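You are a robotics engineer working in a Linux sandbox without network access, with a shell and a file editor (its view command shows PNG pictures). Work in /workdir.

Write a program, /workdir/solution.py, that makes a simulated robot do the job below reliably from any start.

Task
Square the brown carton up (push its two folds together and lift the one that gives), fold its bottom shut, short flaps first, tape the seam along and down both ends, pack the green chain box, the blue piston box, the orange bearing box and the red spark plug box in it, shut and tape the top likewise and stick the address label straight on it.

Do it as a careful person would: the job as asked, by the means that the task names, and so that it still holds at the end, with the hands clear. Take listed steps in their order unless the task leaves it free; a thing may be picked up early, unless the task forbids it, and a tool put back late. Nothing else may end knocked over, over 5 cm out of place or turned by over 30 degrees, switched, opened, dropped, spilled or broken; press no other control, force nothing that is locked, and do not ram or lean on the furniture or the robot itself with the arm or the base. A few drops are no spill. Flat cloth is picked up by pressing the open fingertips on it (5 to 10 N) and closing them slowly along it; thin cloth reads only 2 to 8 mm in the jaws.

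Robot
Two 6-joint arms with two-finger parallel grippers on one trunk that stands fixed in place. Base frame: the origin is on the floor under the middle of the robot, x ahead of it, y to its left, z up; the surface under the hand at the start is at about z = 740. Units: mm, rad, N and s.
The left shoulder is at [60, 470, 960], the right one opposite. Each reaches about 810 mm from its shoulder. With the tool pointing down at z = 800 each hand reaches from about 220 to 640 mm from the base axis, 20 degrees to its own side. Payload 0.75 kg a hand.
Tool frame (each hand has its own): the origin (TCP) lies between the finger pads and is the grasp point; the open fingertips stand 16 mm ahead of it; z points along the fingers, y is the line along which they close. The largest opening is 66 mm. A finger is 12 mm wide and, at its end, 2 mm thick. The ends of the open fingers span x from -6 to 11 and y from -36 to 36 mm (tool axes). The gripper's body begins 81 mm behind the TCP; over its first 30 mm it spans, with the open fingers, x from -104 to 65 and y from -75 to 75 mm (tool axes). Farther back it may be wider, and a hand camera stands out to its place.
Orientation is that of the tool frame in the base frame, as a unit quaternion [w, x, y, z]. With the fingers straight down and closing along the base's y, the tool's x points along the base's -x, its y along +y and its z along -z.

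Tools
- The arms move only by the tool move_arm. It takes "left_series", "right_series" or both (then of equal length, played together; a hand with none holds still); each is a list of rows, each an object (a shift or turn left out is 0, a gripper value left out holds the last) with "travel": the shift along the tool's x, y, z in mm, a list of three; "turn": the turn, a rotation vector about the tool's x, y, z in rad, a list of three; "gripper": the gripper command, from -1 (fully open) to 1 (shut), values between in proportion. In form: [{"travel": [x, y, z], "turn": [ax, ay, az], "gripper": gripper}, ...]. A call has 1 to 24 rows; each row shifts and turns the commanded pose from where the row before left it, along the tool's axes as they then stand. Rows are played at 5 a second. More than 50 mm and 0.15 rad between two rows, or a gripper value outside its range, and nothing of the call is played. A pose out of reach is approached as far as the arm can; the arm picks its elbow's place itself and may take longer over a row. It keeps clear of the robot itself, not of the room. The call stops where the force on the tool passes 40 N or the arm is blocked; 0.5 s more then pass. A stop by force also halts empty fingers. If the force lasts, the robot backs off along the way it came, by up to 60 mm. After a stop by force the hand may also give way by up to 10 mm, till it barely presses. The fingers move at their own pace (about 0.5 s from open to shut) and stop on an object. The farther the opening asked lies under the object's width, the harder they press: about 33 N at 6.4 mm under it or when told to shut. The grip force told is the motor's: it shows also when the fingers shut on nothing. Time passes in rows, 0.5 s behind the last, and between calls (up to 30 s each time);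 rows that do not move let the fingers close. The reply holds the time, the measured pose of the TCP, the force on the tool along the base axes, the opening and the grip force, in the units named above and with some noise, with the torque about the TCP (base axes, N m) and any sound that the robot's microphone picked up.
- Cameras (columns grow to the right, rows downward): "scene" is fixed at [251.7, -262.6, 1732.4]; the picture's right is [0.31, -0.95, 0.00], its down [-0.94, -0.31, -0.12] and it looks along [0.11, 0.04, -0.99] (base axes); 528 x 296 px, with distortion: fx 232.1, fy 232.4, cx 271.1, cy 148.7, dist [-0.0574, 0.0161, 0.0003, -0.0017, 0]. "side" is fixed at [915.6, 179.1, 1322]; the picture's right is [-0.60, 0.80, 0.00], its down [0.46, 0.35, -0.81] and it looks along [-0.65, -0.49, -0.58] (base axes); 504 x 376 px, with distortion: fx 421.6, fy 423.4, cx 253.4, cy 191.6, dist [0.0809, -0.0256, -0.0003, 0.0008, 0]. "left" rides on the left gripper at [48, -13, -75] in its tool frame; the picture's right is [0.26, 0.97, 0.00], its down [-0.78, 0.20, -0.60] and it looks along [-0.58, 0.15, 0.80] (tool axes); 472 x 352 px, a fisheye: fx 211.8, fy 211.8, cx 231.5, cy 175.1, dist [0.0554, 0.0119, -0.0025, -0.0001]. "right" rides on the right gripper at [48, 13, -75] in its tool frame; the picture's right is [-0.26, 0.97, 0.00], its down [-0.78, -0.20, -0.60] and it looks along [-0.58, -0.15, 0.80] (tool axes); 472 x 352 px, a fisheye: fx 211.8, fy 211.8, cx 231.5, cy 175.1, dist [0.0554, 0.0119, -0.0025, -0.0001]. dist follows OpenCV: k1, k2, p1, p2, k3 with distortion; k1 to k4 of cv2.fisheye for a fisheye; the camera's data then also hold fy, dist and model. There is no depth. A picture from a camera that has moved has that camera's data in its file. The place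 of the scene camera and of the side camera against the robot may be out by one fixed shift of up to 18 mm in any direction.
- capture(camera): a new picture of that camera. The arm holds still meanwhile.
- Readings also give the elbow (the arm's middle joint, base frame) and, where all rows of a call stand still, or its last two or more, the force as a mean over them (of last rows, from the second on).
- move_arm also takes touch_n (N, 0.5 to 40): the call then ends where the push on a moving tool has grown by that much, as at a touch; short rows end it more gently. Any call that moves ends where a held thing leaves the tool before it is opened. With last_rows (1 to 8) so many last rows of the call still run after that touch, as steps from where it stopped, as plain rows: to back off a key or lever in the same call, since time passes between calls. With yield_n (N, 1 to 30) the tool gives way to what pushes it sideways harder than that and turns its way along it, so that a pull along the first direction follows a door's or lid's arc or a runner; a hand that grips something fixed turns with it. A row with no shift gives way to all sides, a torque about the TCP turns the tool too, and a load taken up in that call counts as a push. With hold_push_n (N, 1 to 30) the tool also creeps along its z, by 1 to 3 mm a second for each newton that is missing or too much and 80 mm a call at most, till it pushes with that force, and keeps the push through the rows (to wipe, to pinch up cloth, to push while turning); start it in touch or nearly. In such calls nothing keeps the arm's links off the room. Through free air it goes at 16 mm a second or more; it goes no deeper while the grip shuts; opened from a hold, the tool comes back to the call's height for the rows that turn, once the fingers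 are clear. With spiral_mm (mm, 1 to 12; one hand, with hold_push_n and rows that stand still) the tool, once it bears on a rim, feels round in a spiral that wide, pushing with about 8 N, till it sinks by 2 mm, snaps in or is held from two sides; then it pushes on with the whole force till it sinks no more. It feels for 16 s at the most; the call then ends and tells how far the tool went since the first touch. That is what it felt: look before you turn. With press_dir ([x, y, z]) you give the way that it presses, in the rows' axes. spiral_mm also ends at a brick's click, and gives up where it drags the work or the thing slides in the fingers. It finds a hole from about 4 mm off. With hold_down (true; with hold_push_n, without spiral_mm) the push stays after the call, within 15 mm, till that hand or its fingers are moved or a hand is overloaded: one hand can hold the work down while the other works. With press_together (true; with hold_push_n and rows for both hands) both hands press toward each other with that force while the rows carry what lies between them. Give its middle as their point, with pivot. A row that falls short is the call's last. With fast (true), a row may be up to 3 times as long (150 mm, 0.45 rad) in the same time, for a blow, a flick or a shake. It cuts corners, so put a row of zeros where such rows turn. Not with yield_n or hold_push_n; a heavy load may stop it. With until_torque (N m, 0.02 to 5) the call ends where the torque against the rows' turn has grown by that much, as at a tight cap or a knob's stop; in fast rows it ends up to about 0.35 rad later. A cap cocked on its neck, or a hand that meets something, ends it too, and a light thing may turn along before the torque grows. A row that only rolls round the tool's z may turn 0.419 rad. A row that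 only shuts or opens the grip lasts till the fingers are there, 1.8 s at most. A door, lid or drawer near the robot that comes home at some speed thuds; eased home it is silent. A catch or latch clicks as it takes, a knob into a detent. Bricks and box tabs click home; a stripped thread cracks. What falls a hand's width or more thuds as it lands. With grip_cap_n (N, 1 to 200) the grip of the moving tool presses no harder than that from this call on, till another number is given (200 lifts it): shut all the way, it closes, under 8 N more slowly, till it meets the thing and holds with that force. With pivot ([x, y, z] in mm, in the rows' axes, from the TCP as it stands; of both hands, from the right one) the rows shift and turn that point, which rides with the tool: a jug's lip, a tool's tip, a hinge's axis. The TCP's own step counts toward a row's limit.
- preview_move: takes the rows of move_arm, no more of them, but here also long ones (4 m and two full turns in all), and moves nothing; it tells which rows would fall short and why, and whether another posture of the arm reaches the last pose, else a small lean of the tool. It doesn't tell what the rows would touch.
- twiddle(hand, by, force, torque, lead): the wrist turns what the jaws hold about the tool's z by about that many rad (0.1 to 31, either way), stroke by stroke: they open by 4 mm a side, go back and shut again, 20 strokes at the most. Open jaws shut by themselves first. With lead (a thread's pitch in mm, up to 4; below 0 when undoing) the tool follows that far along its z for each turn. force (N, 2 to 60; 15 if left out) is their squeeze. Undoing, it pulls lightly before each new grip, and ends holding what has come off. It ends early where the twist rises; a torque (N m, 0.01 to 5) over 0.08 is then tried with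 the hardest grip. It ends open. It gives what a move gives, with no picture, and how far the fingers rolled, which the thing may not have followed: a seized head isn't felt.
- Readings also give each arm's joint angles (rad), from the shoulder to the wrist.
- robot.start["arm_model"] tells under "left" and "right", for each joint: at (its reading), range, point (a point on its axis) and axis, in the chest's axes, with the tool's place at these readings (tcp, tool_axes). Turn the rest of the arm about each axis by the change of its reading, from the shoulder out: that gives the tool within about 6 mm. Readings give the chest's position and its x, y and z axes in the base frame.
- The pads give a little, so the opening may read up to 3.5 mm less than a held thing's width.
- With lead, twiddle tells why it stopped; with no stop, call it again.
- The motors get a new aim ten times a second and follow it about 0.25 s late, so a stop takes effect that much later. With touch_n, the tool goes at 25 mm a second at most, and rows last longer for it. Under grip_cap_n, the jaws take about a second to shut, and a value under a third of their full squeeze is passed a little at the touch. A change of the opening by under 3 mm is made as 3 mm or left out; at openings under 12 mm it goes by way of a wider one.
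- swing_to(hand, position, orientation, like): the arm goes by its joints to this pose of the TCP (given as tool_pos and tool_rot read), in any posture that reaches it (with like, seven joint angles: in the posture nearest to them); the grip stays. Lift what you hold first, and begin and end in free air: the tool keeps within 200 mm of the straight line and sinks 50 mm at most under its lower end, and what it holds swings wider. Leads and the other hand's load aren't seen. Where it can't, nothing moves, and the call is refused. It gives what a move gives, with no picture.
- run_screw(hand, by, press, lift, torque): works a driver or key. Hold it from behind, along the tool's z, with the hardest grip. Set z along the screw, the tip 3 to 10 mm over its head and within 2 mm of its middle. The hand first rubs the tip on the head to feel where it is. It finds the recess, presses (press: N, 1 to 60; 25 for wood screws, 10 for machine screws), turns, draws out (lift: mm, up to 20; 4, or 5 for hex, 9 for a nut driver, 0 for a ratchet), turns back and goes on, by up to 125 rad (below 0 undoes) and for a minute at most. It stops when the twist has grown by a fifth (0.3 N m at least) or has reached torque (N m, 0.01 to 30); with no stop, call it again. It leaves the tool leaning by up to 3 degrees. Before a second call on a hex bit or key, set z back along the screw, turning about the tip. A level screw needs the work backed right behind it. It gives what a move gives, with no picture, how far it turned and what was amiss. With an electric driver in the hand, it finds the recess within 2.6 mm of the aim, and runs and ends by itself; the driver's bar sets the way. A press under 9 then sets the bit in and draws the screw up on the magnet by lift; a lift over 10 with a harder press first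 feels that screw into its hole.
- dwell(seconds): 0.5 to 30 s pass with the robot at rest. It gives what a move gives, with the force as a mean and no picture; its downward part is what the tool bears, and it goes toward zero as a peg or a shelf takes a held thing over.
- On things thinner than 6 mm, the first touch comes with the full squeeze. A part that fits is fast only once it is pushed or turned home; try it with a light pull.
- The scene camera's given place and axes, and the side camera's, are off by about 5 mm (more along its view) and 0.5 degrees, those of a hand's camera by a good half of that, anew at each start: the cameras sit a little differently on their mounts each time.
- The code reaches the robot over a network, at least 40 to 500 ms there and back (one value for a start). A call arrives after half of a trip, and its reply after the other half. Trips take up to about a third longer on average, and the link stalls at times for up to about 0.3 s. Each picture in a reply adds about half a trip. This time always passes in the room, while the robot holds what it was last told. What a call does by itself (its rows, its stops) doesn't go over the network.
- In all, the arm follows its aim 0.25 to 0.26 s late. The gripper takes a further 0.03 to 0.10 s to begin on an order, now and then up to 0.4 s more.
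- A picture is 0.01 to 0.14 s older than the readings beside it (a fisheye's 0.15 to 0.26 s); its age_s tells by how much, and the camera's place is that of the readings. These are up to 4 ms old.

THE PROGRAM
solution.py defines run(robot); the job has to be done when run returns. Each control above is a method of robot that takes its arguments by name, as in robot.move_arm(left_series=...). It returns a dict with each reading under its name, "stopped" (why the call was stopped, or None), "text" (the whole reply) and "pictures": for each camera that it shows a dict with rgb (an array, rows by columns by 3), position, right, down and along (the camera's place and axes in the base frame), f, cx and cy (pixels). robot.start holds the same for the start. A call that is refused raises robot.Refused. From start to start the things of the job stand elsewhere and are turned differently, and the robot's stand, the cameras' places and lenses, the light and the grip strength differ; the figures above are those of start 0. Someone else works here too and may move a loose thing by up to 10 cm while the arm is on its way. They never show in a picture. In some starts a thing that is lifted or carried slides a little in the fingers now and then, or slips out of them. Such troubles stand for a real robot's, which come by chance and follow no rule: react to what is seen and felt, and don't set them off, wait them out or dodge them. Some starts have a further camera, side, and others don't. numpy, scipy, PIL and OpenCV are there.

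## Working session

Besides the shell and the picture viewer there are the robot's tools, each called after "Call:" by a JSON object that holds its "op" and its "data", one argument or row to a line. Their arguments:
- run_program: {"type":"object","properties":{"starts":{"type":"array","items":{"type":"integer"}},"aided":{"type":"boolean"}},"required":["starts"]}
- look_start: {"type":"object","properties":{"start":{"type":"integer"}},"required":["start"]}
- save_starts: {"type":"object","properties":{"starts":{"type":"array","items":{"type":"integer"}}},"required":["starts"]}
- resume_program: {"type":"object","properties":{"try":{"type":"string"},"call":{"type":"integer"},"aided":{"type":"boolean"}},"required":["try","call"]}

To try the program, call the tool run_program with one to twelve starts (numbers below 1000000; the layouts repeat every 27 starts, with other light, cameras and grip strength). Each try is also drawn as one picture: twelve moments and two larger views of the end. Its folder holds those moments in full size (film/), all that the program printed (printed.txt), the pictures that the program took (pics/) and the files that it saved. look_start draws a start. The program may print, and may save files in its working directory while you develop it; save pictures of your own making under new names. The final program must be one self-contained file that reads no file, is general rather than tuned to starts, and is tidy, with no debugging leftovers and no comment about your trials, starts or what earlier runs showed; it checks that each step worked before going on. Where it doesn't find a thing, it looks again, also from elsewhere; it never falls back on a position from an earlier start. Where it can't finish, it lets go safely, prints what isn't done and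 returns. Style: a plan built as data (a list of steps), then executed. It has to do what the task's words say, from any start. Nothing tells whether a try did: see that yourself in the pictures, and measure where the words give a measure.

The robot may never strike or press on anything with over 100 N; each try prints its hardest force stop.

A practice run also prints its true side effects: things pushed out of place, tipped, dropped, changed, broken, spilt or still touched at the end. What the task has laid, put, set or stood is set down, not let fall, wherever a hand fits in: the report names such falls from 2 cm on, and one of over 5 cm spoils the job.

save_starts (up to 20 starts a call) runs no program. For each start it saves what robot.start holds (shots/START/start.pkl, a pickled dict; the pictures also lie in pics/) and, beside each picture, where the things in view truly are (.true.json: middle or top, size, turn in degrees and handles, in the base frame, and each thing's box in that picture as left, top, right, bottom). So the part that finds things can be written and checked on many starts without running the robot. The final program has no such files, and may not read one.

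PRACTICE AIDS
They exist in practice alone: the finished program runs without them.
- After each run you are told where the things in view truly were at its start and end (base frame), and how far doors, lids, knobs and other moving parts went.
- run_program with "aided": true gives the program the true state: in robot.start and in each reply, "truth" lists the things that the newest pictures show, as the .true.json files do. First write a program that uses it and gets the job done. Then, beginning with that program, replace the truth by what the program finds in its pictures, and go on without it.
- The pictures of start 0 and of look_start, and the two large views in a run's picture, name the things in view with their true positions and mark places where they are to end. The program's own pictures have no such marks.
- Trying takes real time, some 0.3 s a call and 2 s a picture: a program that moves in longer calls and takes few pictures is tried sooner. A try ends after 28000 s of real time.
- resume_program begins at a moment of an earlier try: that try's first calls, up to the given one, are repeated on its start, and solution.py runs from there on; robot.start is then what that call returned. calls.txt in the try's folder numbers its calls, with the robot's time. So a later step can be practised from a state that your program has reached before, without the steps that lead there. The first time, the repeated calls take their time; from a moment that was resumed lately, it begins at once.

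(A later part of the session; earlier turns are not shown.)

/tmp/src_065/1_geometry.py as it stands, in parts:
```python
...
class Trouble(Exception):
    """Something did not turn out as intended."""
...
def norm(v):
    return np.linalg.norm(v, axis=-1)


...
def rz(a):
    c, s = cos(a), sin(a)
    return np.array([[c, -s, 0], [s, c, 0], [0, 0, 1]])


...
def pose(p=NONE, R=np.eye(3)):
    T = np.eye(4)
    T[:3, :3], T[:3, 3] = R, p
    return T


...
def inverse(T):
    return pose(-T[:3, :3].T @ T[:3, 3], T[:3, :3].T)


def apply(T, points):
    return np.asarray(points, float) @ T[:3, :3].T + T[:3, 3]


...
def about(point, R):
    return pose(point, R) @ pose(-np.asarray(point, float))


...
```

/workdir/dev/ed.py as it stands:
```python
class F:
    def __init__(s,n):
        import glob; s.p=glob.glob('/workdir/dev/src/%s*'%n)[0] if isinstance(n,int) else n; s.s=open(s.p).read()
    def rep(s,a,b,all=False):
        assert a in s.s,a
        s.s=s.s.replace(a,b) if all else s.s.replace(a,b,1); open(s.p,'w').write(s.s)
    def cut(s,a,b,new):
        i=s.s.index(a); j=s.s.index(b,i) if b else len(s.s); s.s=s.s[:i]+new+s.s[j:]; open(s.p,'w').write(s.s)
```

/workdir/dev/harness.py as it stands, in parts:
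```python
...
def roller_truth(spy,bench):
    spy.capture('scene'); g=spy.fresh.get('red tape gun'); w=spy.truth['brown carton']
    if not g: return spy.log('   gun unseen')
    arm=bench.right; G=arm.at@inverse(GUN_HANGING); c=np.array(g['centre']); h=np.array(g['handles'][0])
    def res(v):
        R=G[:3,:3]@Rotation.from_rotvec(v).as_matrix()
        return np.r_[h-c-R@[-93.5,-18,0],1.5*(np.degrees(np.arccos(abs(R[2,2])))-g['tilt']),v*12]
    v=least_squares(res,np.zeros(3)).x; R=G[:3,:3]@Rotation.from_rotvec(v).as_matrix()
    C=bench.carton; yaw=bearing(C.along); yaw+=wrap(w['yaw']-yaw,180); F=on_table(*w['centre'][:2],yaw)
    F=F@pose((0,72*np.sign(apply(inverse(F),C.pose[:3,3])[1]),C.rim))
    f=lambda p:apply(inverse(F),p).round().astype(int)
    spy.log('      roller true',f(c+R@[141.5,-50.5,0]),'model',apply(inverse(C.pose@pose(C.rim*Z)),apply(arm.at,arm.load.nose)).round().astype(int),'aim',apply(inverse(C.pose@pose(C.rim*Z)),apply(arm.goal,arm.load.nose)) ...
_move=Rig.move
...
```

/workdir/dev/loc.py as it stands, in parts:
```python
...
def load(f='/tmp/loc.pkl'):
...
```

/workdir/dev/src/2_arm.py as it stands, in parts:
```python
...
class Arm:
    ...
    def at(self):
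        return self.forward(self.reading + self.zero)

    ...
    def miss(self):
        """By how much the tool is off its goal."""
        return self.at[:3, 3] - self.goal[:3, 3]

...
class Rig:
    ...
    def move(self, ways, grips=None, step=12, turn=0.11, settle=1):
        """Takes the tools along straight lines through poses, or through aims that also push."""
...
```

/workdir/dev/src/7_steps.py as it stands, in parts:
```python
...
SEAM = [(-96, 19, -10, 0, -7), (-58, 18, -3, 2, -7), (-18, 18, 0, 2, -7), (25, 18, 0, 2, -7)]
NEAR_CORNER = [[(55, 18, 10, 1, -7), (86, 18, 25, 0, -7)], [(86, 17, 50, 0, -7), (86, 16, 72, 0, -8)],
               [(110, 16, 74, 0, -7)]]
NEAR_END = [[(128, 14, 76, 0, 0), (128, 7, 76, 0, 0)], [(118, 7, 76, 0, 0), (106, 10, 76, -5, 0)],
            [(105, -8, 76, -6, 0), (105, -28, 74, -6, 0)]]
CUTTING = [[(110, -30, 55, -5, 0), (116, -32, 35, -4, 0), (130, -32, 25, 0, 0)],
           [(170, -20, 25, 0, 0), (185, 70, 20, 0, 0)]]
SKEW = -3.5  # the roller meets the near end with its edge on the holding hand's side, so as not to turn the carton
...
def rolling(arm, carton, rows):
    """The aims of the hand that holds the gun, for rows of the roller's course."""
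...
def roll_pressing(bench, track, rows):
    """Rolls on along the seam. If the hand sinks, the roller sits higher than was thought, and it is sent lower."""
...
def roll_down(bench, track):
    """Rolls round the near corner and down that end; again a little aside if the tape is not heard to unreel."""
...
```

```bash
cd /workdir; grep -l "roller true" runs/07*/log.txt; for f in $(grep -l "roller true" runs/07*/log.txt); do echo $f; grep -B2 -E "roller true.*aim \[ ?(86|110|128|106|105|130) " $f | grep -E "roller|^#" | sed -E 's/^#[0-9]+ [0-9]+s R \[[^]]*\] //; s/roller true//' | paste - - | sed -E 's/ +/ /g' | cut -c1-190; done | head -70
```

```text
runs/074_start66/log.txt
runs/075_start66/log.txt
runs/074_start66/log.txt
#169 414s L [446 -90 915] e[ 0 -4 1] p[ 0 0 -18] w0.0 f18	e[-1 -2 -4] p[ 0 0 -7] w21.8 f12 heard: rip, rip, rip
 [81 8 18] model [83 10 15] aim [86 6 18] twist [-3 2 0] carton [10 3] -2	e[ 0 -2 -8] p[ 0 0 -8] w21.8 f18
 [78 5 17] model [84 9 12] aim [86 6 16] twist [0 3 1] carton [10 3] -2	e[ -5 -1 -13] p[ 0 0 -7] w21.8 f19 heard: rip
 [108 5 8] model [112 7 6] aim [110 3 16] twist [0 3 0] carton [10 3] -2	e[ 1 0 -6] w21.8 f3
 [122 2 3] model [126 3 3] aim [128 2 7] twist [ 0 3 -1] carton [10 3] -2	e[ -6 3 -12] p[ 4 -3 0] w21.8 f28 heard: rip
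 [114 0 -6] model [111 4 2] aim [106 4 10] twist [ 0 2 -3] carton [7 6] -1	e[-2 1 -6] p[ 5 -4 0] w22.2 f11 heard: rip
 [113 -7 -45] model [106 2 -31] aim [105 4 -28] twist [-1 3 -5] carton [8 6] 0	e[-2 1 -6] w22.6 f17
 [145 -3 -38] model [129 7 -37] aim [130 4 -32] twist [-9 4 -5] carton [8 6] 0	
runs/075_start66/log.txt
#168 412s L [447 -90 915] e[ 1 -3 1] p[ 0 0 -18] w0.0 f21	e[ 0 -3 -4] p[ 0 0 -7] w21.8 f11 heard: rip, rip
 [83 11 18] model [81 11 15] aim [86 6 18] twist [-1 1 0] carton [ 7 -3] 1	e[ 0 -2 -7] p[ 0 0 -8] w21.8 f15
 [81 6 16] model [83 10 12] aim [86 6 16] twist [0 3 1] carton [ 7 -3] 1	e[ -4 -2 -13] p[ 0 0 -7] w21.8 f16 heard: rip
 [112 9 6] model [111 12 5] aim [110 6 16] twist [0 3 0] carton [ 7 -3] 1	e[ 0 -2 -9] w21.8 f17
 [125 7 2] model [125 10 2] aim [128 7 7] twist [0 4 0] carton [ 7 -3] 1	e[ -1 0 -13] p[ 4 -3 0] w21.8 f21 heard: rip
 [113 -7 -5] model [105 8 0] aim [106 6 10] twist [ 0 3 -2] carton [1 3] 5	e[ 0 1 -2] p[ 5 -3 0] w21.8 f5 heard: rip
 [113 -8 -35] model [104 6 -28] aim [105 6 -28] twist [-1 3 -3] carton [1 3] 5	e[-4 1 -7] w22.2 f16 heard: rip
 [148 -5 -38] model [131 10 -37] aim [130 7 -32] twist [-5 3 -4] carton [1 3] 5	
```

```bash
cd /workdir; cat > /tmp/e.py <<'E'
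import sys; sys.path.insert(0,'/workdir/dev')
from ed import F
f=F(7)
f.cut('NEAR_END = ','CUTTING = ','''NEAR_END = [[(128, 12, 76, 0, 0), (128, 2, 76, 0, 0)], [(118, 1, 76, 0, 0), (106, 2, 76, -5, 0)],
            [(105, -12, 76, -6, 0), (105, -29, 74, -6, 0)]]
''')
f.cut('def roll_pressing','def seam_in','''def roll_pressing(bench, track, leg):
    """Rolls a leg of the seam. If the hand sinks, the roller sits higher than was thought, and goes again lower."""
    arm = bench.right
    for rows in (leg[-1:], leg, leg, leg):
        bench.move({arm: rolling(arm, track, rows)}, step=8)
        if arm.miss[2] > -7.5:
            return
        arm.load = arm.load._replace(nose=arm.load.nose - (arm.miss[2] + 3) * arm.at[2, :3])
    raise Trouble("the roller does not come to press on the seam")


''')
f.rep('''    for row in SEAM:
        roll_pressing(bench, track, [row])
''','''    for i in range(len(SEAM)):
        roll_pressing(bench, track, SEAM[:i + 1][-2:])
''')
f.cut('def roll_down','    for leg in CUTTING','''def roll_down(bench, track):
    """Rolls round the near corner and down that end; again lower and aside if the tape is not heard to unreel."""
    arm, sounds = bench.right, bench.rig.sounds
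    askew = np.degrees(apply(inverse(bench.carton.pose), track.pose[:3, 3])[1] / norm(arm.load.nose))
    for side, drop in ((0, 0), (0, 10), (10, 6), (-10, 6)):
        course = replace(track, pose=track.pose @ about((105, 0, 0), rz(SKEW - askew)) @ pose((0, side, -drop)))
        for leg in NEAR_END if drop else NEAR_CORNER + NEAR_END:
            sounds.clear()
            bench.move({arm: rolling(arm, course, leg)}, step=8)
        if "rip" in sounds:
            break
''')
E
dev/py /tmp/e.py; dev/build AGAIN=True
```

```text
2443 solution.py
```

Call:
{"op": "run_program", "data": {
  "starts": [82,87,98,99,100,101,102,103,104,105,106,107],
  "aided": true
}}

```text
start 82: the simulator could not run this start; take another

start 87: the program ran to its end; ended at 1257 s after 498 calls; force stops 0; side effects: none; picture: runs/080_start87/film.png
truly, at the start (base frame, mm): brown carton middle [463.0, -228.0, 742.0], turned -101.0 degrees; green chain box middle [287.0, 0.0, 751.0], turned 91.0 degrees; brown carton inside top [419.0, -219.0, 813.0], turned -101.0 degrees; blue piston box middle [419.0, 93.0, 761.0], turned 97.0 degrees; orange bearing box middle [573.0, -6.0, 750.0], turned -157.0 degrees; red spark plug box middle [480.0, 19.0, 752.0], turned -170.0 degrees; address label middle [551.0, 175.0, 815.0], turned -90.0 degrees; brown carton back wall middle [436.0, -365.0, 751.0], turned to 178.0 degrees (shut 90.0, open 0.0); brown carton back bottom flap middle [351.0, -348.0, 751.0], turned to 0.0 degrees (shut 90.0, open 0.0); brown carton back top flap middle [520.0, -382.0, 751.0], turned to 0.0 degrees (shut 90.0, open 0.0); brown carton left wall middle [468.0, -198.0, 748.0], turned to 2.0 degrees (shut 90.0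, open 0.0); brown carton front bottom flap middle [378.0, -211.0, 742.0], turned to 0.0 degrees (shut 90.0, open 0.0); brown carton front top flap middle [547.0, -244.0, 742.0], turned to 0.0 degrees (shut 90.0, open 0.0); brown carton left bottom flap middle [388.0, -182.0, 748.0], turned to 0.0 degrees (shut 90.0, open 0.0); brown carton left top flap middle [549.0, -214.0, 748.0], turned to 0.0 degrees (shut 90.0, open 0.0); red tape gun middle [432.0, -567.0, 769.0], turned 9.0 degrees
truly, at the end (base frame, mm): brown carton middle [359.0, -172.0, 792.0], turned 150.0 degrees; green chain box middle [392.0, -108.0, 798.0], turned 58.0 degrees; brown carton inside top [395.0, -110.0, 748.0], turned 150.0 degrees; blue piston box middle [401.0, -110.0, 766.0], turned -121.0 degrees; orange bearing box middle [356.0, -87.0, 757.0], turned 59.0 degrees; red spark plug box middle [391.0, -105.0, 821.0], turned 59.0 degrees; address label middle [393.0, -108.0, 845.0], turned -120.0 degrees; brown carton front top flap middle [377.0, -141.0, 843.0], turned to 90.4 degrees (shut 90.0, open 0.0); brown carton left top flap middle [449.0, -143.0, 838.0], turned to 91.8 degrees (shut 90.0, open 0.0); white linen tray middle [385.0, 410.0, 760.0], turned -90.0 degrees; brown carton right top flap middle [336.0, -74.0, 839.0], turned to 90.0 degrees (shut 90.0, open 0.0); brown carton back top flap middle [408.0, -76.0, 843.0], turned to 90.3 degrees (shut 90.0, open 0.0); brown carton left wall middle [481.0, -160.0, 792.0], turned to 87.3 degrees (shut 90.0, open 0.0); brown carton front bottom flap middle [377.0, -141.0, 742.0], turned to 90.0 degrees (shut 90.0, open 0.0); brown carton right wall middle [305.0, -57.0, 792.0], turned to 87.3 degrees (shut 90.0, open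 0.0); brown carton left bottom flap middle [449.0, -143.0, 745.0], turned to 89.7 degrees (shut 90.0, open 0.0)
truly, parts that move: brown carton back wall turns from 90 (shut) to 0 (open) degrees: 178 at the start, 45 to 178 on the way, 92.7 at the end; brown carton back bottom flap turns from 90 (shut) to 0 (open) degrees: 0 at the start, -84.4 to 90.4 on the way, 90 at the end; brown carton back top flap turns from 90 (shut) to 0 (open) degrees: 0 at the start, -80.9 to 90.4 on the way, 90.3 at the end; brown carton left wall turns from 90 (shut) to 0 (open) degrees: 2 at the start, 2 to 135 on the way, 87.3 at the end; brown carton front bottom flap turns from 90 (shut) to 0 (open) degrees: 0 at the start, -75.6 to 90.4 on the way, 90 at the end; brown carton front top flap turns from 90 (shut) to 0 (open) degrees: 0 at the start, -75.3 to 90.4 on the way, 90.4 at the end; brown carton left bottom flap turns from 90 (shut) to 0 (open) degrees: 0 at the start, -0.3 to 153.6 on the way, 89.7 at the end; brown carton left top flap turns from 90 (shut) to 0 (open) degrees: 0 at the start, -1.4 to 161 on the way, 91.8 at the end

start 98: the simulator could not run this start; take another

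start 99: the program ran to its end; ended at 1209 s after 474 calls; force stops 0; side effects: none; picture: runs/080_start99/film.png
truly, at the start (base frame, mm): brown carton middle [371.0, -188.0, 742.0], turned -87.0 degrees; green chain box middle [332.0, 32.0, 751.0], turned -159.0 degrees; brown carton inside top [326.0, -191.0, 813.0], turned -87.0 degrees; blue piston box middle [459.0, 20.0, 761.0], turned -36.0 degrees; orange bearing box middle [537.0, -125.0, 750.0], turned 163.0 degrees; red spark plug box middle [389.0, 140.0, 752.0], turned -74.0 degrees; address label middle [509.0, 147.0, 815.0], turned -83.0 degrees; brown carton back wall middle [379.0, -328.0, 751.0], turned to 178.0 degrees (shut 90.0, open 0.0); brown carton back top flap middle [465.0, -323.0, 751.0], turned to 0.0 degrees (shut 90.0, open 0.0); brown carton back bottom flap middle [293.0, -333.0, 751.0], turned to 0.0 degrees (shut 90.0, open 0.0); brown carton left wall middle [369.0, -158.0, 748.0], turned to 2.0 degrees (shut 90.0, open 0.0); brown carton front top flap middle [457.0, -183.0, 742.0], turned to 0.0 degrees (shut 90.0, open 0.0); brown carton front bottom flap middle [285.0, -193.0, 742.0], turned to 0.0 degrees (shut 90.0, open 0.0); brown carton left top flap middle [452.0, -154.0, 748.0], turned to 0.0 degrees (shut 90.0, open 0.0); brown carton left bottom flap middle [287.0, -163.0, 748.0], turned to 0.0 degrees (shut 90.0, open 0.0); red tape gun middle [461.0, -575.0, 769.0], turned 14.0 degrees
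truly, at the end (base frame, mm): brown carton middle [356.0, -165.0, 792.0], turned 150.0 degrees; green chain box middle [384.0, -104.0, 797.0], turned -121.0 degrees; brown carton inside top [392.0, -103.0, 748.0], turned 150.0 degrees; blue piston box middle [400.0, -107.0, 767.0], turned 59.0 degrees; orange bearing box middle [352.0, -77.0, 757.0], turned 151.0 degrees; red spark plug box middle [386.0, -100.0, 821.0], turned -121.0 degrees; address label middle [390.0, -101.0, 845.0], turned -119.0 degrees; brown carton front top flap middle [374.0, -134.0, 843.0], turned to 90.3 degrees (shut 90.0, open 0.0); white linen tray middle [335.0, 410.0, 760.0], turned -90.0 degrees; brown carton left top flap middle [446.0, -135.0, 838.0], turned to 91.9 degrees (shut 90.0, open 0.0); brown carton right top flap middle [332.0, -67.0, 839.0], turned to 90.0 degrees (shut 90.0, open 0.0); brown carton back top flap middle [404.0, -68.0, 843.0], turned to 90.3 degrees (shut 90.0, open 0.0); brown carton left wall middle [478.0, -151.0, 792.0], turned to 87.3 degrees (shut 90.0, open 0.0); brown carton front bottom flap middle [374.0, -134.0, 742.0], turned to 90.0 degrees (shut 90.0, open 0.0); brown carton right wall middle [300.0, -51.0, 792.0], turned to 87.3 degrees (shut 90.0, open 0.0); brown carton left bottom flap middle [446.0, -135.0, 745.0], turned to 89.7 degrees (shut 90.0, open 0.0)
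truly, parts that move: brown carton back wall turns from 90 (shut) to 0 (open) degrees: 178 at the start, 45 to 178 on the way, 92.7 at the end; brown carton back top flap turns from 90 (shut) to 0 (open) degrees: 0 at the start, -82.6 to 90.4 on the way, 90.3 at the end; brown carton back bottom flap turns from 90 (shut) to 0 (open) degrees: 0 at the start, -85.1 to 90.4 on the way, 90 at the end; brown carton left wall turns from 90 (shut) to 0 (open) degrees: 2 at the start, 2 to 135 on the way, 87.3 at the end; brown carton front top flap turns from 90 (shut) to 0 (open) degrees: 0 at the start, -78.7 to 90.4 on the way, 90.3 at the end; brown carton front bottom flap turns from 90 (shut) to 0 (open) degrees: 0 at the start, -75.5 to 90.4 on the way, 90 at the end; brown carton left top flap turns from 90 (shut) to 0 (open) degrees: 0 at the start, -1.4 to 160.5 on the way, 91.9 at the end; brown carton left bottom flap turns from 90 (shut) to 0 (open) degrees: 0 at the start, 0 to 153.8 on the way, 89.7 at the end

start 100: the program ran to its end; ended at 1099 s after 468 calls; force stops 0; side effects: none; picture: runs/080_start100/film.png
truly, at the start (base frame, mm): brown carton middle [405.0, -80.0, 742.0], turned -90.0 degrees; green chain box middle [299.0, 87.0, 751.0], turned -84.0 degrees; brown carton inside top [360.0, -80.0, 813.0], turned -90.0 degrees; blue piston box middle [319.0, 219.0, 761.0], turned 156.0 degrees; orange bearing box middle [482.0, 279.0, 750.0], turned -90.0 degrees; red spark plug box middle [361.0, 304.0, 752.0], turned 172.0 degrees; address label middle [550.0, 220.0, 815.0], turned -90.0 degrees; brown carton left bottom flap middle [323.0, -50.0, 748.0], turned to 0.0 degrees (shut 90.0, open 0.0); brown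 carton front bottom flap middle [319.0, -80.0, 742.0], turned to 0.0 degrees (shut 90.0, open 0.0); brown carton left wall middle [405.0, -50.0, 748.0], turned to 2.0 degrees (shut 90.0, open 0.0); brown carton back bottom flap middle [319.0, -220.0, 751.0], turned to 0.0 degrees (shut 90.0, open 0.0); brown carton back wall middle [405.0, -220.0, 751.0], turned to 178.0 degrees (shut 90.0, open 0.0); brown carton left top flap middle [487.0, -50.0, 748.0], turned to 0.0 degrees (shut 90.0, open 0.0); brown carton front top flap middle [491.0, -80.0, 742.0], turned to 0.0 degrees (shut 90.0, open 0.0); brown carton back top flap middle [491.0, -220.0, 751.0], turned to 0.0 degrees (shut 90.0, open 0.0); label feeder middle [576.0, 220.0, 777.0], turned -90.0 degrees
truly, at the end (base frame, mm): brown carton middle [358.0, -172.0, 792.0], turned 151.0 degrees; green chain box middle [391.0, -107.0, 798.0], turned -118.0 degrees; brown carton inside top [393.0, -109.0, 748.0], turned 151.0 degrees; blue piston box middle [399.0, -113.0, 766.0], turned -28.0 degrees; orange bearing box middle [355.0, -89.0, 757.0], turned 152.0 degrees; address label middle [392.0, -106.0, 845.0], turned -118.0 degrees; brown carton front top flap middle [375.0, -141.0, 843.0], turned to 90.3 degrees (shut 90.0, open 0.0); brown carton left top flap middle [447.0, -141.0, 838.0], turned to 91.2 degrees (shut 90.0, open 0.0); brown carton right top flap middle [333.0, -75.0, 839.0], turned to 90.0 degrees (shut 90.0, open 0.0); red tape gun middle [439.0, -461.0, 769.0], turned 9.0 degrees; brown carton back top flap middle [404.0, -75.0, 843.0], turned to 90.3 degrees (shut 90.0, open 0.0); brown carton left wall middle [479.0, -157.0, 792.0], turned to 87.3 degrees (shut 90.0, open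 0.0); white linen tray middle [387.0, 518.0, 760.0], turned -90.0 degrees; brown carton front bottom flap middle [375.0, -141.0, 742.0], turned to 90.0 degrees (shut 90.0, open 0.0); brown carton right wall middle [301.0, -59.0, 792.0], turned to 87.3 degrees (shut 90.0, open 0.0); brown carton left bottom flap middle [447.0, -141.0, 745.0], turned to 89.7 degrees (shut 90.0, open 0.0)
truly, parts that move: brown carton left bottom flap turns from 90 (shut) to 0 (open) degrees: 0 at the start, -0.6 to 153.7 on the way, 89.7 at the end; brown carton front bottom flap turns from 90 (shut) to 0 (open) degrees: 0 at the start, -78.6 to 90.4 on the way, 90 at the end; brown carton left wall turns from 90 (shut) to 0 (open) degrees: 2 at the start, 2 to 135 on the way, 87.3 at the end; brown carton back bottom flap turns from 90 (shut) to 0 (open) degrees: 0 at the start, -84.9 to 90.4 on the way, 90 at the end; brown carton back wall turns from 90 (shut) to 0 (open) degrees: 178 at the start, 45 to 178 on the way, 92.7 at the end; brown carton left top flap turns from 90 (shut) to 0 (open) degrees: 0 at the start, -1.4 to 160.9 on the way, 91.2 at the end; brown carton front top flap turns from 90 (shut) to 0 (open) degrees: 0 at the start, -79.6 to 90.4 on the way, 90.3 at the end; brown carton back top flap turns from 90 (shut) to 0 (open) degrees: 0 at the start, -84.4 to 90.4 on the way, 90.3 at the end

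start 101: the simulator could not run this start; take another

start 102: the simulator could not run this start; take another

start 103: the simulator could not run this start; take another

start 104: the program ran to its end; ended at 285 s after 119 calls; force stops 0; side effects: none; picture: runs/080_start104/film.png
truly, at the start (base frame, mm): brown carton middle [482.0, -108.0, 742.0], turned -80.0 degrees; green chain box middle [316.0, 71.0, 751.0], turned -82.0 degrees; brown carton inside top [438.0, -116.0, 813.0], turned -80.0 degrees; blue piston box middle [523.0, 81.0, 761.0], turned 95.0 degrees; orange bearing box middle [447.0, 225.0, 750.0], turned -146.0 degrees; red spark plug box middle [367.0, 221.0, 752.0], turned -100.0 degrees; address label middle [600.0, 170.0, 815.0], turned -90.0 degrees; brown carton left bottom flap middle [396.0, -93.0, 748.0], turned to 0.0 degrees (shut 90.0, open 0.0); brown carton front bottom flap middle [397.0, -124.0, 742.0], turned to 0.0 degrees (shut 90.0, open 0.0); brown carton left wall middle [477.0, -79.0, 748.0], turned to 2.0 degrees (shut 90.0, open 0.0); brown carton back bottom flap middle [422.0, -261.0, 751.0], turned to 0.0 degrees (shut 90.0, open 0.0); brown carton back wall middle [507.0, -246.0, 751.0], turned to 178.0 degrees (shut 90.0, open 0.0); brown carton left top flap middle [558.0, -64.0, 748.0], turned to 0.0 degrees (shut 90.0, open 0.0); brown carton front top flap middle [567.0, -93.0, 742.0], turned to 0.0 degrees (shut 90.0, open 0.0); brown carton back top flap middle [592.0, -231.0, 751.0], turned to 0.0 degrees (shut 90.0, open 0.0); label feeder middle [626.0, 170.0, 777.0], turned -90.0 degrees
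truly, at the end (base frame, mm): brown carton middle [475.0, -76.0, 742.0], turned -71.0 degrees; green chain box middle [316.0, 71.0, 751.0], turned -82.0 degrees; brown carton inside top [432.0, -91.0, 813.0], turned -71.0 degrees; blue piston box middle [523.0, 81.0, 761.0], turned 95.0 degrees; orange bearing box middle [447.0, 225.0, 750.0], turned -146.0 degrees; red spark plug box middle [367.0, 221.0, 752.0], turned -100.0 degrees; address label middle [600.0, 170.0, 815.0], turned -90.0 degrees; brown carton back bottom flap middle [437.0, -236.0, 751.0], turned to 0.0 degrees (shut 90.0, open 0.0); white linen tray middle [435.0, 460.0, 760.0], turned -90.0 degrees; brown carton back wall middle [519.0, -209.0, 751.0], turned to 178.0 degrees (shut 90.0, open 0.0); red tape gun middle [489.0, -506.0, 769.0], turned 10.0 degrees; brown carton front bottom flap middle [393.0, -104.0, 742.0], turned to 0.3 degrees (shut 90.0, open 0.0); brown carton left bottom flap middle [387.0, -74.0, 748.0], turned to 0.0 degrees (shut 90.0, open 0.0); brown carton right top flap middle [607.0, -211.0, 744.0], turned to 0.1 degrees (shut 90.0, open 0.0); brown carton back top flap middle [601.0, -181.0, 750.0], turned to 0.1 degrees (shut 90.0, open 0.0); brown carton left wall middle [465.0, -48.0, 748.0], turned to 2.0 degrees (shut 90.0, open 0.0)
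truly, parts that move: brown carton left bottom flap turns from 90 (shut) to 0 (open) degrees: 0 at the start, 0 to 0 on the way, 0 at the end; brown carton front bottom flap turns from 90 (shut) to 0 (open) degrees: 0 at the start, 0 to 0.3 on the way, 0.3 at the end; brown carton left wall turns from 90 (shut) to 0 (open) degrees: 2 at the start, 2 to 2 on the way, 2 at the end; brown carton back bottom flap turns from 90 (shut) to 0 (open) degrees: 0 at the start, 0 to 0 on the way, 0 at the end; brown carton back wall turns from 90 (shut) to 0 (open) degrees: 178 at the start, 178 to 178 on the way, 178 at the end; brown carton left top flap turns from 90 (shut) to 0 (open) degrees: 0 at the start, 0 to 0 on the way, 0 at the end; brown carton front top flap turns from 90 (shut) to 0 (open) degrees: 0 at the start, 0 to 0.1 on the way, 0.1 at the end; brown carton back top flap turns from 90 (shut) to 0 (open) degrees: 0 at the start, 0 to 0.1 on the way, 0.1 at the end

start 105: the simulator could not run this start; take another

start 106: the program ran to its end; ended at 1159 s after 504 calls; force stops 0; side effects: none; picture: runs/080_start106/film.png
truly, at the start (base frame, mm): brown carton middle [448.0, -173.0, 742.0], turned -91.0 degrees; green chain box middle [268.0, -5.0, 751.0], turned -74.0 degrees; brown carton inside top [403.0, -172.0, 813.0], turned -91.0 degrees; blue piston box middle [414.0, -1.0, 761.0], turned 178.0 degrees; orange bearing box middle [369.0, 115.0, 750.0], turned -4.0 degrees; red spark plug box middle [241.0, 91.0, 752.0], turned 169.0 degrees; address label middle [546.0, 88.0, 815.0], turned -112.0 degrees; brown carton front bottom flap middle [362.0, -172.0, 742.0], turned to 0.0 degrees (shut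 90.0, open 0.0); brown carton left bottom flap middle [366.0, -142.0, 748.0], turned to 0.0 degrees (shut 90.0, open 0.0); brown carton back bottom flap middle [360.0, -312.0, 751.0], turned to 0.0 degrees (shut 90.0, open 0.0); brown carton left wall middle [448.0, -143.0, 748.0], turned to 2.0 degrees (shut 90.0, open 0.0); brown carton back wall middle [447.0, -313.0, 751.0], turned to 178.0 degrees (shut 90.0, open 0.0); brown carton left top flap middle [531.0, -144.0, 748.0], turned to 0.0 degrees (shut 90.0, open 0.0); brown carton front top flap middle [534.0, -174.0, 742.0], turned to 0.0 degrees (shut 90.0, open 0.0); brown carton back top flap middle [533.0, -314.0, 751.0], turned to 0.0 degrees (shut 90.0, open 0.0); label feeder middle [570.0, 78.0, 777.0], turned -112.0 degrees
truly, at the end (base frame, mm): brown carton middle [358.0, -169.0, 792.0], turned 150.0 degrees; green chain box middle [394.0, -105.0, 798.0], turned -118.0 degrees; brown carton inside top [393.0, -107.0, 748.0], turned 150.0 degrees; blue piston box middle [407.0, -113.0, 767.0], turned -27.0 degrees; orange bearing box middle [354.0, -81.0, 757.0], turned -120.0 degrees; red spark plug box middle [393.0, -105.0, 821.0], turned -118.0 degrees; address label middle [392.0, -104.0, 845.0], turned -119.0 degrees; brown carton front top flap middle [376.0, -138.0, 843.0], turned to 90.3 degrees (shut 90.0, open 0.0); white linen tray middle [335.0, 410.0, 760.0], turned -90.0 degrees; brown carton left top flap middle [448.0, -139.0, 839.0], turned to 90.6 degrees (shut 90.0, open 0.0); brown carton right top flap middle [334.0, -71.0, 839.0], turned to 90.0 degrees (shut 90.0, open 0.0); brown carton back top flap middle [406.0, -72.0, 843.0], turned to 90.3 degrees (shut 90.0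, open 0.0); red tape gun middle [376.0, -522.0, 769.0], turned 10.0 degrees; brown carton left wall middle [479.0, -155.0, 792.0], turned to 87.4 degrees (shut 90.0, open 0.0); brown carton front bottom flap middle [376.0, -138.0, 742.0], turned to 90.0 degrees (shut 90.0, open 0.0); brown carton right wall middle [302.0, -54.0, 792.0], turned to 87.4 degrees (shut 90.0, open 0.0)
truly, parts that move: brown carton front bottom flap turns from 90 (shut) to 0 (open) degrees: 0 at the start, -78.8 to 90.4 on the way, 90 at the end; brown carton left bottom flap turns from 90 (shut) to 0 (open) degrees: 0 at the start, 0 to 154.5 on the way, 89.7 at the end; brown carton back bottom flap turns from 90 (shut) to 0 (open) degrees: 0 at the start, -84.6 to 90.4 on the way, 90 at the end; brown carton left wall turns from 90 (shut) to 0 (open) degrees: 2 at the start, 2 to 135 on the way, 87.4 at the end; brown carton back wall turns from 90 (shut) to 0 (open) degrees: 178 at the start, 45 to 178 on the way, 92.6 at the end; brown carton left top flap turns from 90 (shut) to 0 (open) degrees: 0 at the start, -1.4 to 160.7 on the way, 90.6 at the end; brown carton front top flap turns from 90 (shut) to 0 (open) degrees: 0 at the start, -79.2 to 90.4 on the way, 90.3 at the end; brown carton back top flap turns from 90 (shut) to 0 (open) degrees: 0 at the start, -82.8 to 90.4 on the way, 90.3 at the end

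start 107: the simulator could not run this start; take another
```

```bash
cd /workdir; ls -d runs/080*; for s in 82 98 101 102 103 105 107; do echo "$s: $(ls runs/080_start$s 2>/dev/null | tr '\n' ' ') | $(tail -n 1 runs/080_start$s/log.txt 2>/dev/null | cut -c1-120) | $(grep '^==' runs/080_start$s/log.txt 2>/dev/null | tail -n 1)"; done; free -g | head -2; nproc; df -h /workdir | tail -1; dev/sum 080 | cut -c1-220; dev/tapes 080 | cut -c1-250
```

```text
runs/080_start100
runs/080_start101
runs/080_start102
runs/080_start103
runs/080_start104
runs/080_start105
runs/080_start106
runs/080_start107
runs/080_start82
runs/080_start87
runs/080_start98
runs/080_start99
82: log.txt pics printed.txt solution.py  | #18 27s L [462 201 973] e[ 1  0 -1] w65.9 f14 R [ 460 -221  971] e[-1  0 -3] w65.9 f11 | == find the things (0 min)
98: log.txt pics printed.txt solution.py  | #18 23s L [462 202 974] e[1 1 0] w66.0 f14 R [ 460 -224  971] e[-1 -2 -3] w66.0 f8 | == find the things (0 min)
101: log.txt pics printed.txt solution.py  | #18 22s L [462 202 974] e[1 1 0] w66.0 f13 R [ 460 -221  970] e[ 0  0 -4] w66.0 f11 | == find the things (0 min)
102: keys.pkl log.txt pics printed.txt snaps.pkl solution.py  | == clear a place to work (2 min) | == clear a place to work (2 min)
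103: log.txt pics printed.txt solution.py  | #18 30s L [462 202 973] e[ 1  1 -1] w66.1 f15 R [ 460 -221  969] e[-1  0 -5] w66.1 f15 | == find the things (0 min)
105: log.txt pics printed.txt solution.py  | #18 23s L [461 201 975] e[0 0 1] w66.0 f15 R [ 460 -221  969] e[-1  0 -5] w66.0 f10 | == find the things (0 min)
107: log.txt pics printed.txt solution.py  | #18 24s L [461 203 974] e[1 2 0] w66.0 f12 R [ 460 -221  970] e[-1  0 -4] w66.0 f14 | == find the things (0 min)
               total        used        free      shared  buff/cache   available
Mem:               3           0           3           0           0           3
2
/dev/vda        252G  6.1G   76G   8% /
080_start82 (L1) end #18 27s find the things (0 min) | k []

080_start87 (L6) end #496 1255s take the hands clear (54 min) | k [0.127, 0.148, 0.157]
   cover 4799999999999974 39999999999999999999999999999 9999999999999930
   cover 9999999999999985 79999999999999999999999999999 9999999999999999
080_start98 (L17) end #18 23s find the things (0 min) | k []

080_start99 (L18) end #472 1206s take the hands clear (52 min) | k [0.142, 0.15, 0.151]
   cover 2799999999999995 89999999999999999999999999997 9999999999999800
   cover 9999999999999998 59999999999999999999999999999 9999999999999999
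080_start100 (L19) end #466 1097s take the hands clear (51 min) | k [0.137, 0.159, 0.159]
   cover 4899999999999995 59999999999999999999999999999 9999999999999950
   cover 9999999999999996 99999999999999999999999999999 9999999999999999
080_start101 (L20) end #18 22s find the things (0 min) | k []

080_start102 (L21) end #18 25s clear a place to work (2 min) | k []

080_start103 (L22) end #18 30s find the things (0 min) | k []

080_start104 (L23) end #117 284s take the hands clear (25 min) | k []
  #45 133s [square the carton up (19 m] !! ('the carton rose without opening') 
  #66 180s [square the carton up (21 m] !! ('the carton rose without opening') 
  #88 225s [square the carton up (22 m] !! ('the carton rose without opening') 
  #109 270s [square the carton up (24 m] !! ('the carton rose without opening') 
080_start105 (L24) end #18 23s find the things (0 min) | k []

080_start106 (L25) end #502 1157s take the hands clear (53 min) | k [0.128, 0.139, 0.147]
   cover 2599999999999996 99999999999999999999999999999 9999999999999600
   cover 9999999999999996 79999999999999999999999999999 9999999999999999
080_start107 (L26) end #18 24s find the things (0 min) | k []

tart100 bot 149 z19 | -2/-4 -1/-3R 0/2R -2/-5R -6/-1 5/1R 3/1RR 3/1R | -3/2RR -3/-4 -3/-4R -2/0 5/-5R 2/0R -0/-3S -2/0 |
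        4899999999999995 59999999999999999999999999999 9999999999999950
tart100 top 151 z19 | -2/-4 -3/0R -0/0R -1/-3 -3/-1R 2/-1RR 3/0R 4/1R | -3/1RR -1/-2R -4/-2R -1/1 6/-5R 7/0RRS 0/-2S 0/-2 |
        9999999999999996 99999999999999999999999999999 9999999999999999
tart106 bot 150 z14 | -0/0 -2/-4R 4/3RR -3/-8 -4/-5 2/-4R 2/-4RR 4/-4R | -3/-2RRR -3/-2 2/-7R -2/-2 0/-6R 0/0R 1/-5 -1/-1S |
        2599999999999996 99999999999999999999999999999 9999999999999600
tart106 top 150 z17 | -0/1 -1/-1R -0/-1R -3/-5 -1/-2R 3/-1RR 3/-1R 2/-1R | -4/1RRR -3/0RR -1/-2 -1/1 6/-4R 3/2R -1/-2RSS -2/-1 |
        9999999999999996 79999999999999999999999999999 9999999999999999
start87 bot 148 z16 | -1/-8 -4/-4R -3/-3R -1/-5R -4/-3 5/-2R 6/-2RR 5/-2R | -2/1RR 0/-2 -1/-3R 2/-3 4/-7R 5/-1R 1/-4S 1/-1 |
        4799999999999974 39999999999999999999999999999 9999999999999930
start87 top 149 z15 | 1/-1 -1/-3R 5/0R 1/-8 -0/-10 -1/-4 6/-4RR 4/-3R 6/-3R | -1/-2RRR -1/-5 5/-10 2/-3 8/-8R 5/-2R 0/-5RSS 1/-7 |
        9999999999999985 79999999999999999999999999999 9999999999999999
start99 bot 147 z17 | 0/-2 -1/-6R -0/0R -1/-9 -4/-3R 5/-2RR 5/-1R 5/-1R | -2/1RR 1/-5 5/-10R 1/-2 6/-6R 4/-1R 1/-5S 2/-2 |
        2799999999999995 89999999999999999999999999997 9999999999999800
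start99 top 151 z16 | 0/2 -1/-2R 23/1R -2/-7 -2/-10 -3/-8 -4/-5 4/-3RR 4/-3R 3/-2R | -2/-2RRR -1/-2 3/-5 -0/2 9/-3R 5/1R -1/-3RRSSS -2/-4 |
        9999999999999998 59999999999999999999999999999 9999999999999999
```

```bash
cd /workdir; dmesg 2>/dev/null | grep -i -E "oom|killed" | tail -3; cat dev/survey_test.py | head -30; awk '/== square the/{p=1} p' runs/080_start104/log.txt | grep -v -E "^   (find|locate)" | cut -c1-190 | head -64
```

```text
def overlook(x,y,z,toward,tilt):
    return pose((x,y,z),axes(leaning(heading(toward),-tilt),x=-heading(toward)))
SURVEY=[((380,300,1000,0,-20),(380,-420,1010,0,-20)),
        ((400,130,980,50,-15),(420,-300,980,-60,-15)),
        ((320,20,980,-55,0),(330,-450,960,20,15)),
        ((300,150,990,-20,-15),(300,-230,990,20,-15)),
        ((350,330,970,-70,10),(320,-60,970,55,0)),
        ((460,200,990,-130,-5),(460,-220,990,130,-5))]
def run(robot):
    spy=Spy(robot); rig=spy.rig=Rig(spy)
    try:
        for pair in SURVEY:
            Q={a:a.solve(overlook(*e)) for a,e in zip(rig.arms,pair)}
            n=2+int(max(np.abs(q-a.aim).max() for a,q in Q.items())/0.13)
            rig.play({a:[(a.aim+(q-a.aim)*k,NONE) for k in np.arange(1,n+1)/n] for a,q in Q.items()},settle=2)
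            for a in rig.arms: rig.look(a)
            if pair is SURVEY[0] or pair is SURVEY[4]: rig.look('scene')
    except Exception: spy.log(traceback.format_exc())
    spy.dump(start=robot.start)
== square the carton up (19 min)
#38 116s L [435  24 774] e[-2  0 -5] w66.1 f18 R [ 547 -332  780] e[ 2 -1  1] w66.1 f12
#39 118s L [436  28 744] e[-1  3  6] p[ 0  0 -4] w65.2 f28 R [ 547 -332  743] e[ 1 -2  4] p[ 0  0 -4] w65.0 f20
#40 120s L [443  14 745] e[3 1 2] w66.1 f16 R [ 541 -320  744] e[-1 -1 -3] w66.1 f15
#41 121s L [443  15 744] e[3 1 2] w66.1 f15 R [ 540 -320  744] e[-2 -1 -5] w66.1 f16
#42 122s L [443  15 744] e[3 1 2] w66.1 f15 R [ 539 -320  746] e[-3 -1 -5] w66.1 f12
#43 124s L [443  14 744] e[2 0 2] p[  6 -18  -2] w66.1 f24 R [ 539 -319  747] e[-3  0 -4] p[-6 18  0] w66.1 f19
#44 130s L [443  15 744] e[2 1 1] p[  3 -11  -2] w66.1 f8 R [ 538 -307  830] e[  5 -18   1] p[-3 11  0] w66.1 f19
#45 133s L [442  14 744] e[1 1 2] p[  6 -18  -2] w66.1 f24 R [ 543 -317  750] e[0 2 0] p[-6 18  0] w66.1 f19
!! TROUBLE Trouble('the carton rose without opening') []
   T#46 pic19 BB:0 BT:0 BW:178 FB:0 FT:0 LB:0 LT:0 LW:2 RT:0 | carton [469, -85, 744] y-73.0 t1 | inside [427, -97, 816] y-73.0 tNone
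Could not square the carton up: the carton rose without opening.
#48 136s L [442  15 744] e[0 0 0] w66.1 f17 R [ 542 -318  748] e[-1 -1 -2] w66.1 f6
#49 137s L [442  15 744] e[0 0 0] w66.1 f15 R [ 541 -318  748] e[-1 -1 -3] w66.1 f12
#50 139s L [442  15 830] e[ 1  0 -4] w66.1 f7
#51 141s R [ 541 -318  838] e[-2 -1 -3] w66.1 f6
#52 146s L [ 319  331 1024] e[-1  1  0] w66.1 f8 R [ 319 -331 1025] e[-1 -1  1] w66.1 f8
== bring the flat carton within reach (20 min)
#53 150s L [427 -79 898] e[3 1 2] w66.1 f17 R [ 403 -199  896] e[-1  0  0] w66.1 f4
   T#56 pic23 BB:0 BT:0 BW:178 FB:0 FT:0 LB:0 LT:0 LW:2 RT:0 | carton [469, -84, 742] y-72.0 t0 | inside [426, -98, 813] y-72.0 tNone
   -> resume at 57
== square the carton up (21 min)
#58 161s L [437  27 775] e[ 0  0 -4] w66.1 f16 R [ 549 -327  780] e[0 0 1] w66.1 f12
#59 162s L [437  28 775] e[ 0  1 -4] w66.1 f15 R [ 550 -327  779] e[0 0 1] w66.1 f13
#60 164s L [437  28 744] e[0 0 6] p[ 0  0 -4] w65.2 f26 R [ 549 -327  743] e[0 0 4] p[ 0  0 -4] w65.2 f15
#61 166s L [444  17 745] e[3 1 2] w66.1 f16 R [ 544 -316  744] e[-2  0 -3] w66.1 f12
#62 167s L [444  17 745] e[3 1 2] w66.1 f16 R [ 543 -316  744] e[-3 -1 -5] w66.1 f16
#63 168s L [444  17 745] e[3 1 2] w66.1 f14 R [ 543 -316  747] e[-2  0 -4] w66.1 f15
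#64 170s L [443  17 745] e[2 1 2] p[  6 -18  -2] w65.8 f25 R [ 542 -315  748] e[-4  1 -4] p[-6 18  0] w66.1 f23
#65 175s L [443  18 745] e[2 2 1] p[  4 -11  -2] w66.1 f17 R [ 543 -302  831] e[  6 -17   2] p[-4 11  0] w66.1 f19
#66 180s L [444  19 744] e[3 3 2] p[  6 -18  -2] w66.1 f28 R [ 546 -312  753] e[0 4 1] p[-6 18  0] w66.1 f17
!! TROUBLE Trouble('the carton rose without opening') []
   T#67 pic24 BB:0 BT:0 BW:178 FB:0 FT:0 LB:0 LT:0 LW:2 RT:0 | carton [471, -81, 745] y-72.0 t2 | inside [428, -93, 817] y-72.0 tNone
Could not square the carton up: the carton rose without opening.
#69 182s L [443  19 744] e[ 0  0 -1] w66.1 f9 R [ 546 -313  752] e[ 0 -1  0] w66.1 f5
#70 183s L [444  19 744] e[0 0 0] w66.1 f9 R [ 547 -313  752] e[ 1 -1  0] w66.1 f4
#71 185s L [444  21 830] e[ 0  1 -4] w66.1 f6
#72 187s R [ 545 -313  840] e[-1 -1 -3] w66.1 f5
#73 192s L [ 320  332 1024] e[0 2 0] w66.1 f9 R [ 318 -331 1025] e[-2 -1  1] w66.1 f10
== bring the flat carton within reach (22 min)
#74 196s L [427 -79 900] e[ 2 -1  3] w66.1 f15 R [ 405 -196  896] e[-1  0  0] w66.1 f4
   T#77 pic28 BB:0 BT:0 BW:178 FB:0 FT:0 LB:0 LT:0 LW:2 RT:0 | carton [471, -81, 742] y-72.0 t0 | inside [428, -95, 813] y-72.0 tNone
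   -> resume at 78
== square the carton up (22 min)
#79 207s L [437  31 774] e[ 0  1 -5] w66.1 f15 R [ 552 -322  781] e[0 2 2] w66.1 f13
#80 208s L [437  31 774] e[-1  1 -4] w66.1 f14 R [ 551 -322  780] e[0 2 1] w66.1 f14
#81 210s L [438  32 744] e[1 2 5] p[ 0  0 -4] w65.0 f30 R [ 550 -325  742] e[-1 -1  4] p[ 0  0 -4] w65.0 f19
#82 211s L [445  21 745] e[4 3 3] w66.1 f18 R [ 546 -312  744] e[-2  1 -2] w66.1 f14
#83 213s L [445  21 745] e[4 3 3] w66.1 f17 R [ 546 -312  744] e[-2  1 -3] w66.1 f14
#84 214s L [445  21 745] e[4 3 3] w66.1 f16 R [ 545 -312  743] e[-2  1 -4] w66.1 f15
#85 215s L [446  21 744] e[5 2 2] w66.1 f15 R [ 545 -313  745] e[-2  0 -4] w66.1 f15
#86 217s L [446  20 745] e[4 2 3] p[  6 -18  -2] w65.8 f30 R [ 543 -312  744] e[-4  1 -4] p[-6 18  0] w66.1 f21
#87 221s L [445  21 745] e[4 2 2] p[  4 -11  -2] w66.1 f14 R [ 544 -299  828] e[  6 -17   2] p[-4 11  0] w66.1 f19
#88 225s L [445  21 745] e[4 3 3] p[  6 -18  -2] w66.1 f26 R [ 548 -309  750] e[0 4 1] p[-6 18  0] w66.1 f18
!! TROUBLE Trouble('the carton rose without opening') []
   T#89 pic29 BB:0 BT:0 BW:178 FB:0 FT:0 LB:0 LT:0 LW:2 RT:0 | carton [472, -79, 745] y-72.0 t2 | inside [429, -91, 817] y-72.0 tNone
Could not square the carton up: the carton rose without opening.
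#91 227s L [447  23 744] e[ 2  1 -1] w66.1 f15 R [ 548 -310  749] e[ 0 -1 -1] w66.1 f9
#92 229s L [448  22 745] e[2 1 0] w66.1 f13 R [ 549 -310  750] e[ 1 -1  0] w66.1 f12
#93 230s L [448  23 830] e[ 2  2 -4] w66.1 f5
#94 232s R [ 546 -309  836] e[-2  0 -4] w66.1 f6
#95 237s L [ 320  331 1024] e[0 1 0] w66.1 f10 R [ 320 -330 1025] e[0 0 1] w66.1 f9
== bring the flat carton within reach (23 min)
#96 241s L [428 -76 898] e[2 0 2] w66.1 f16 R [ 407 -195  895] e[ 0 -1 -1] w66.1 f4
```

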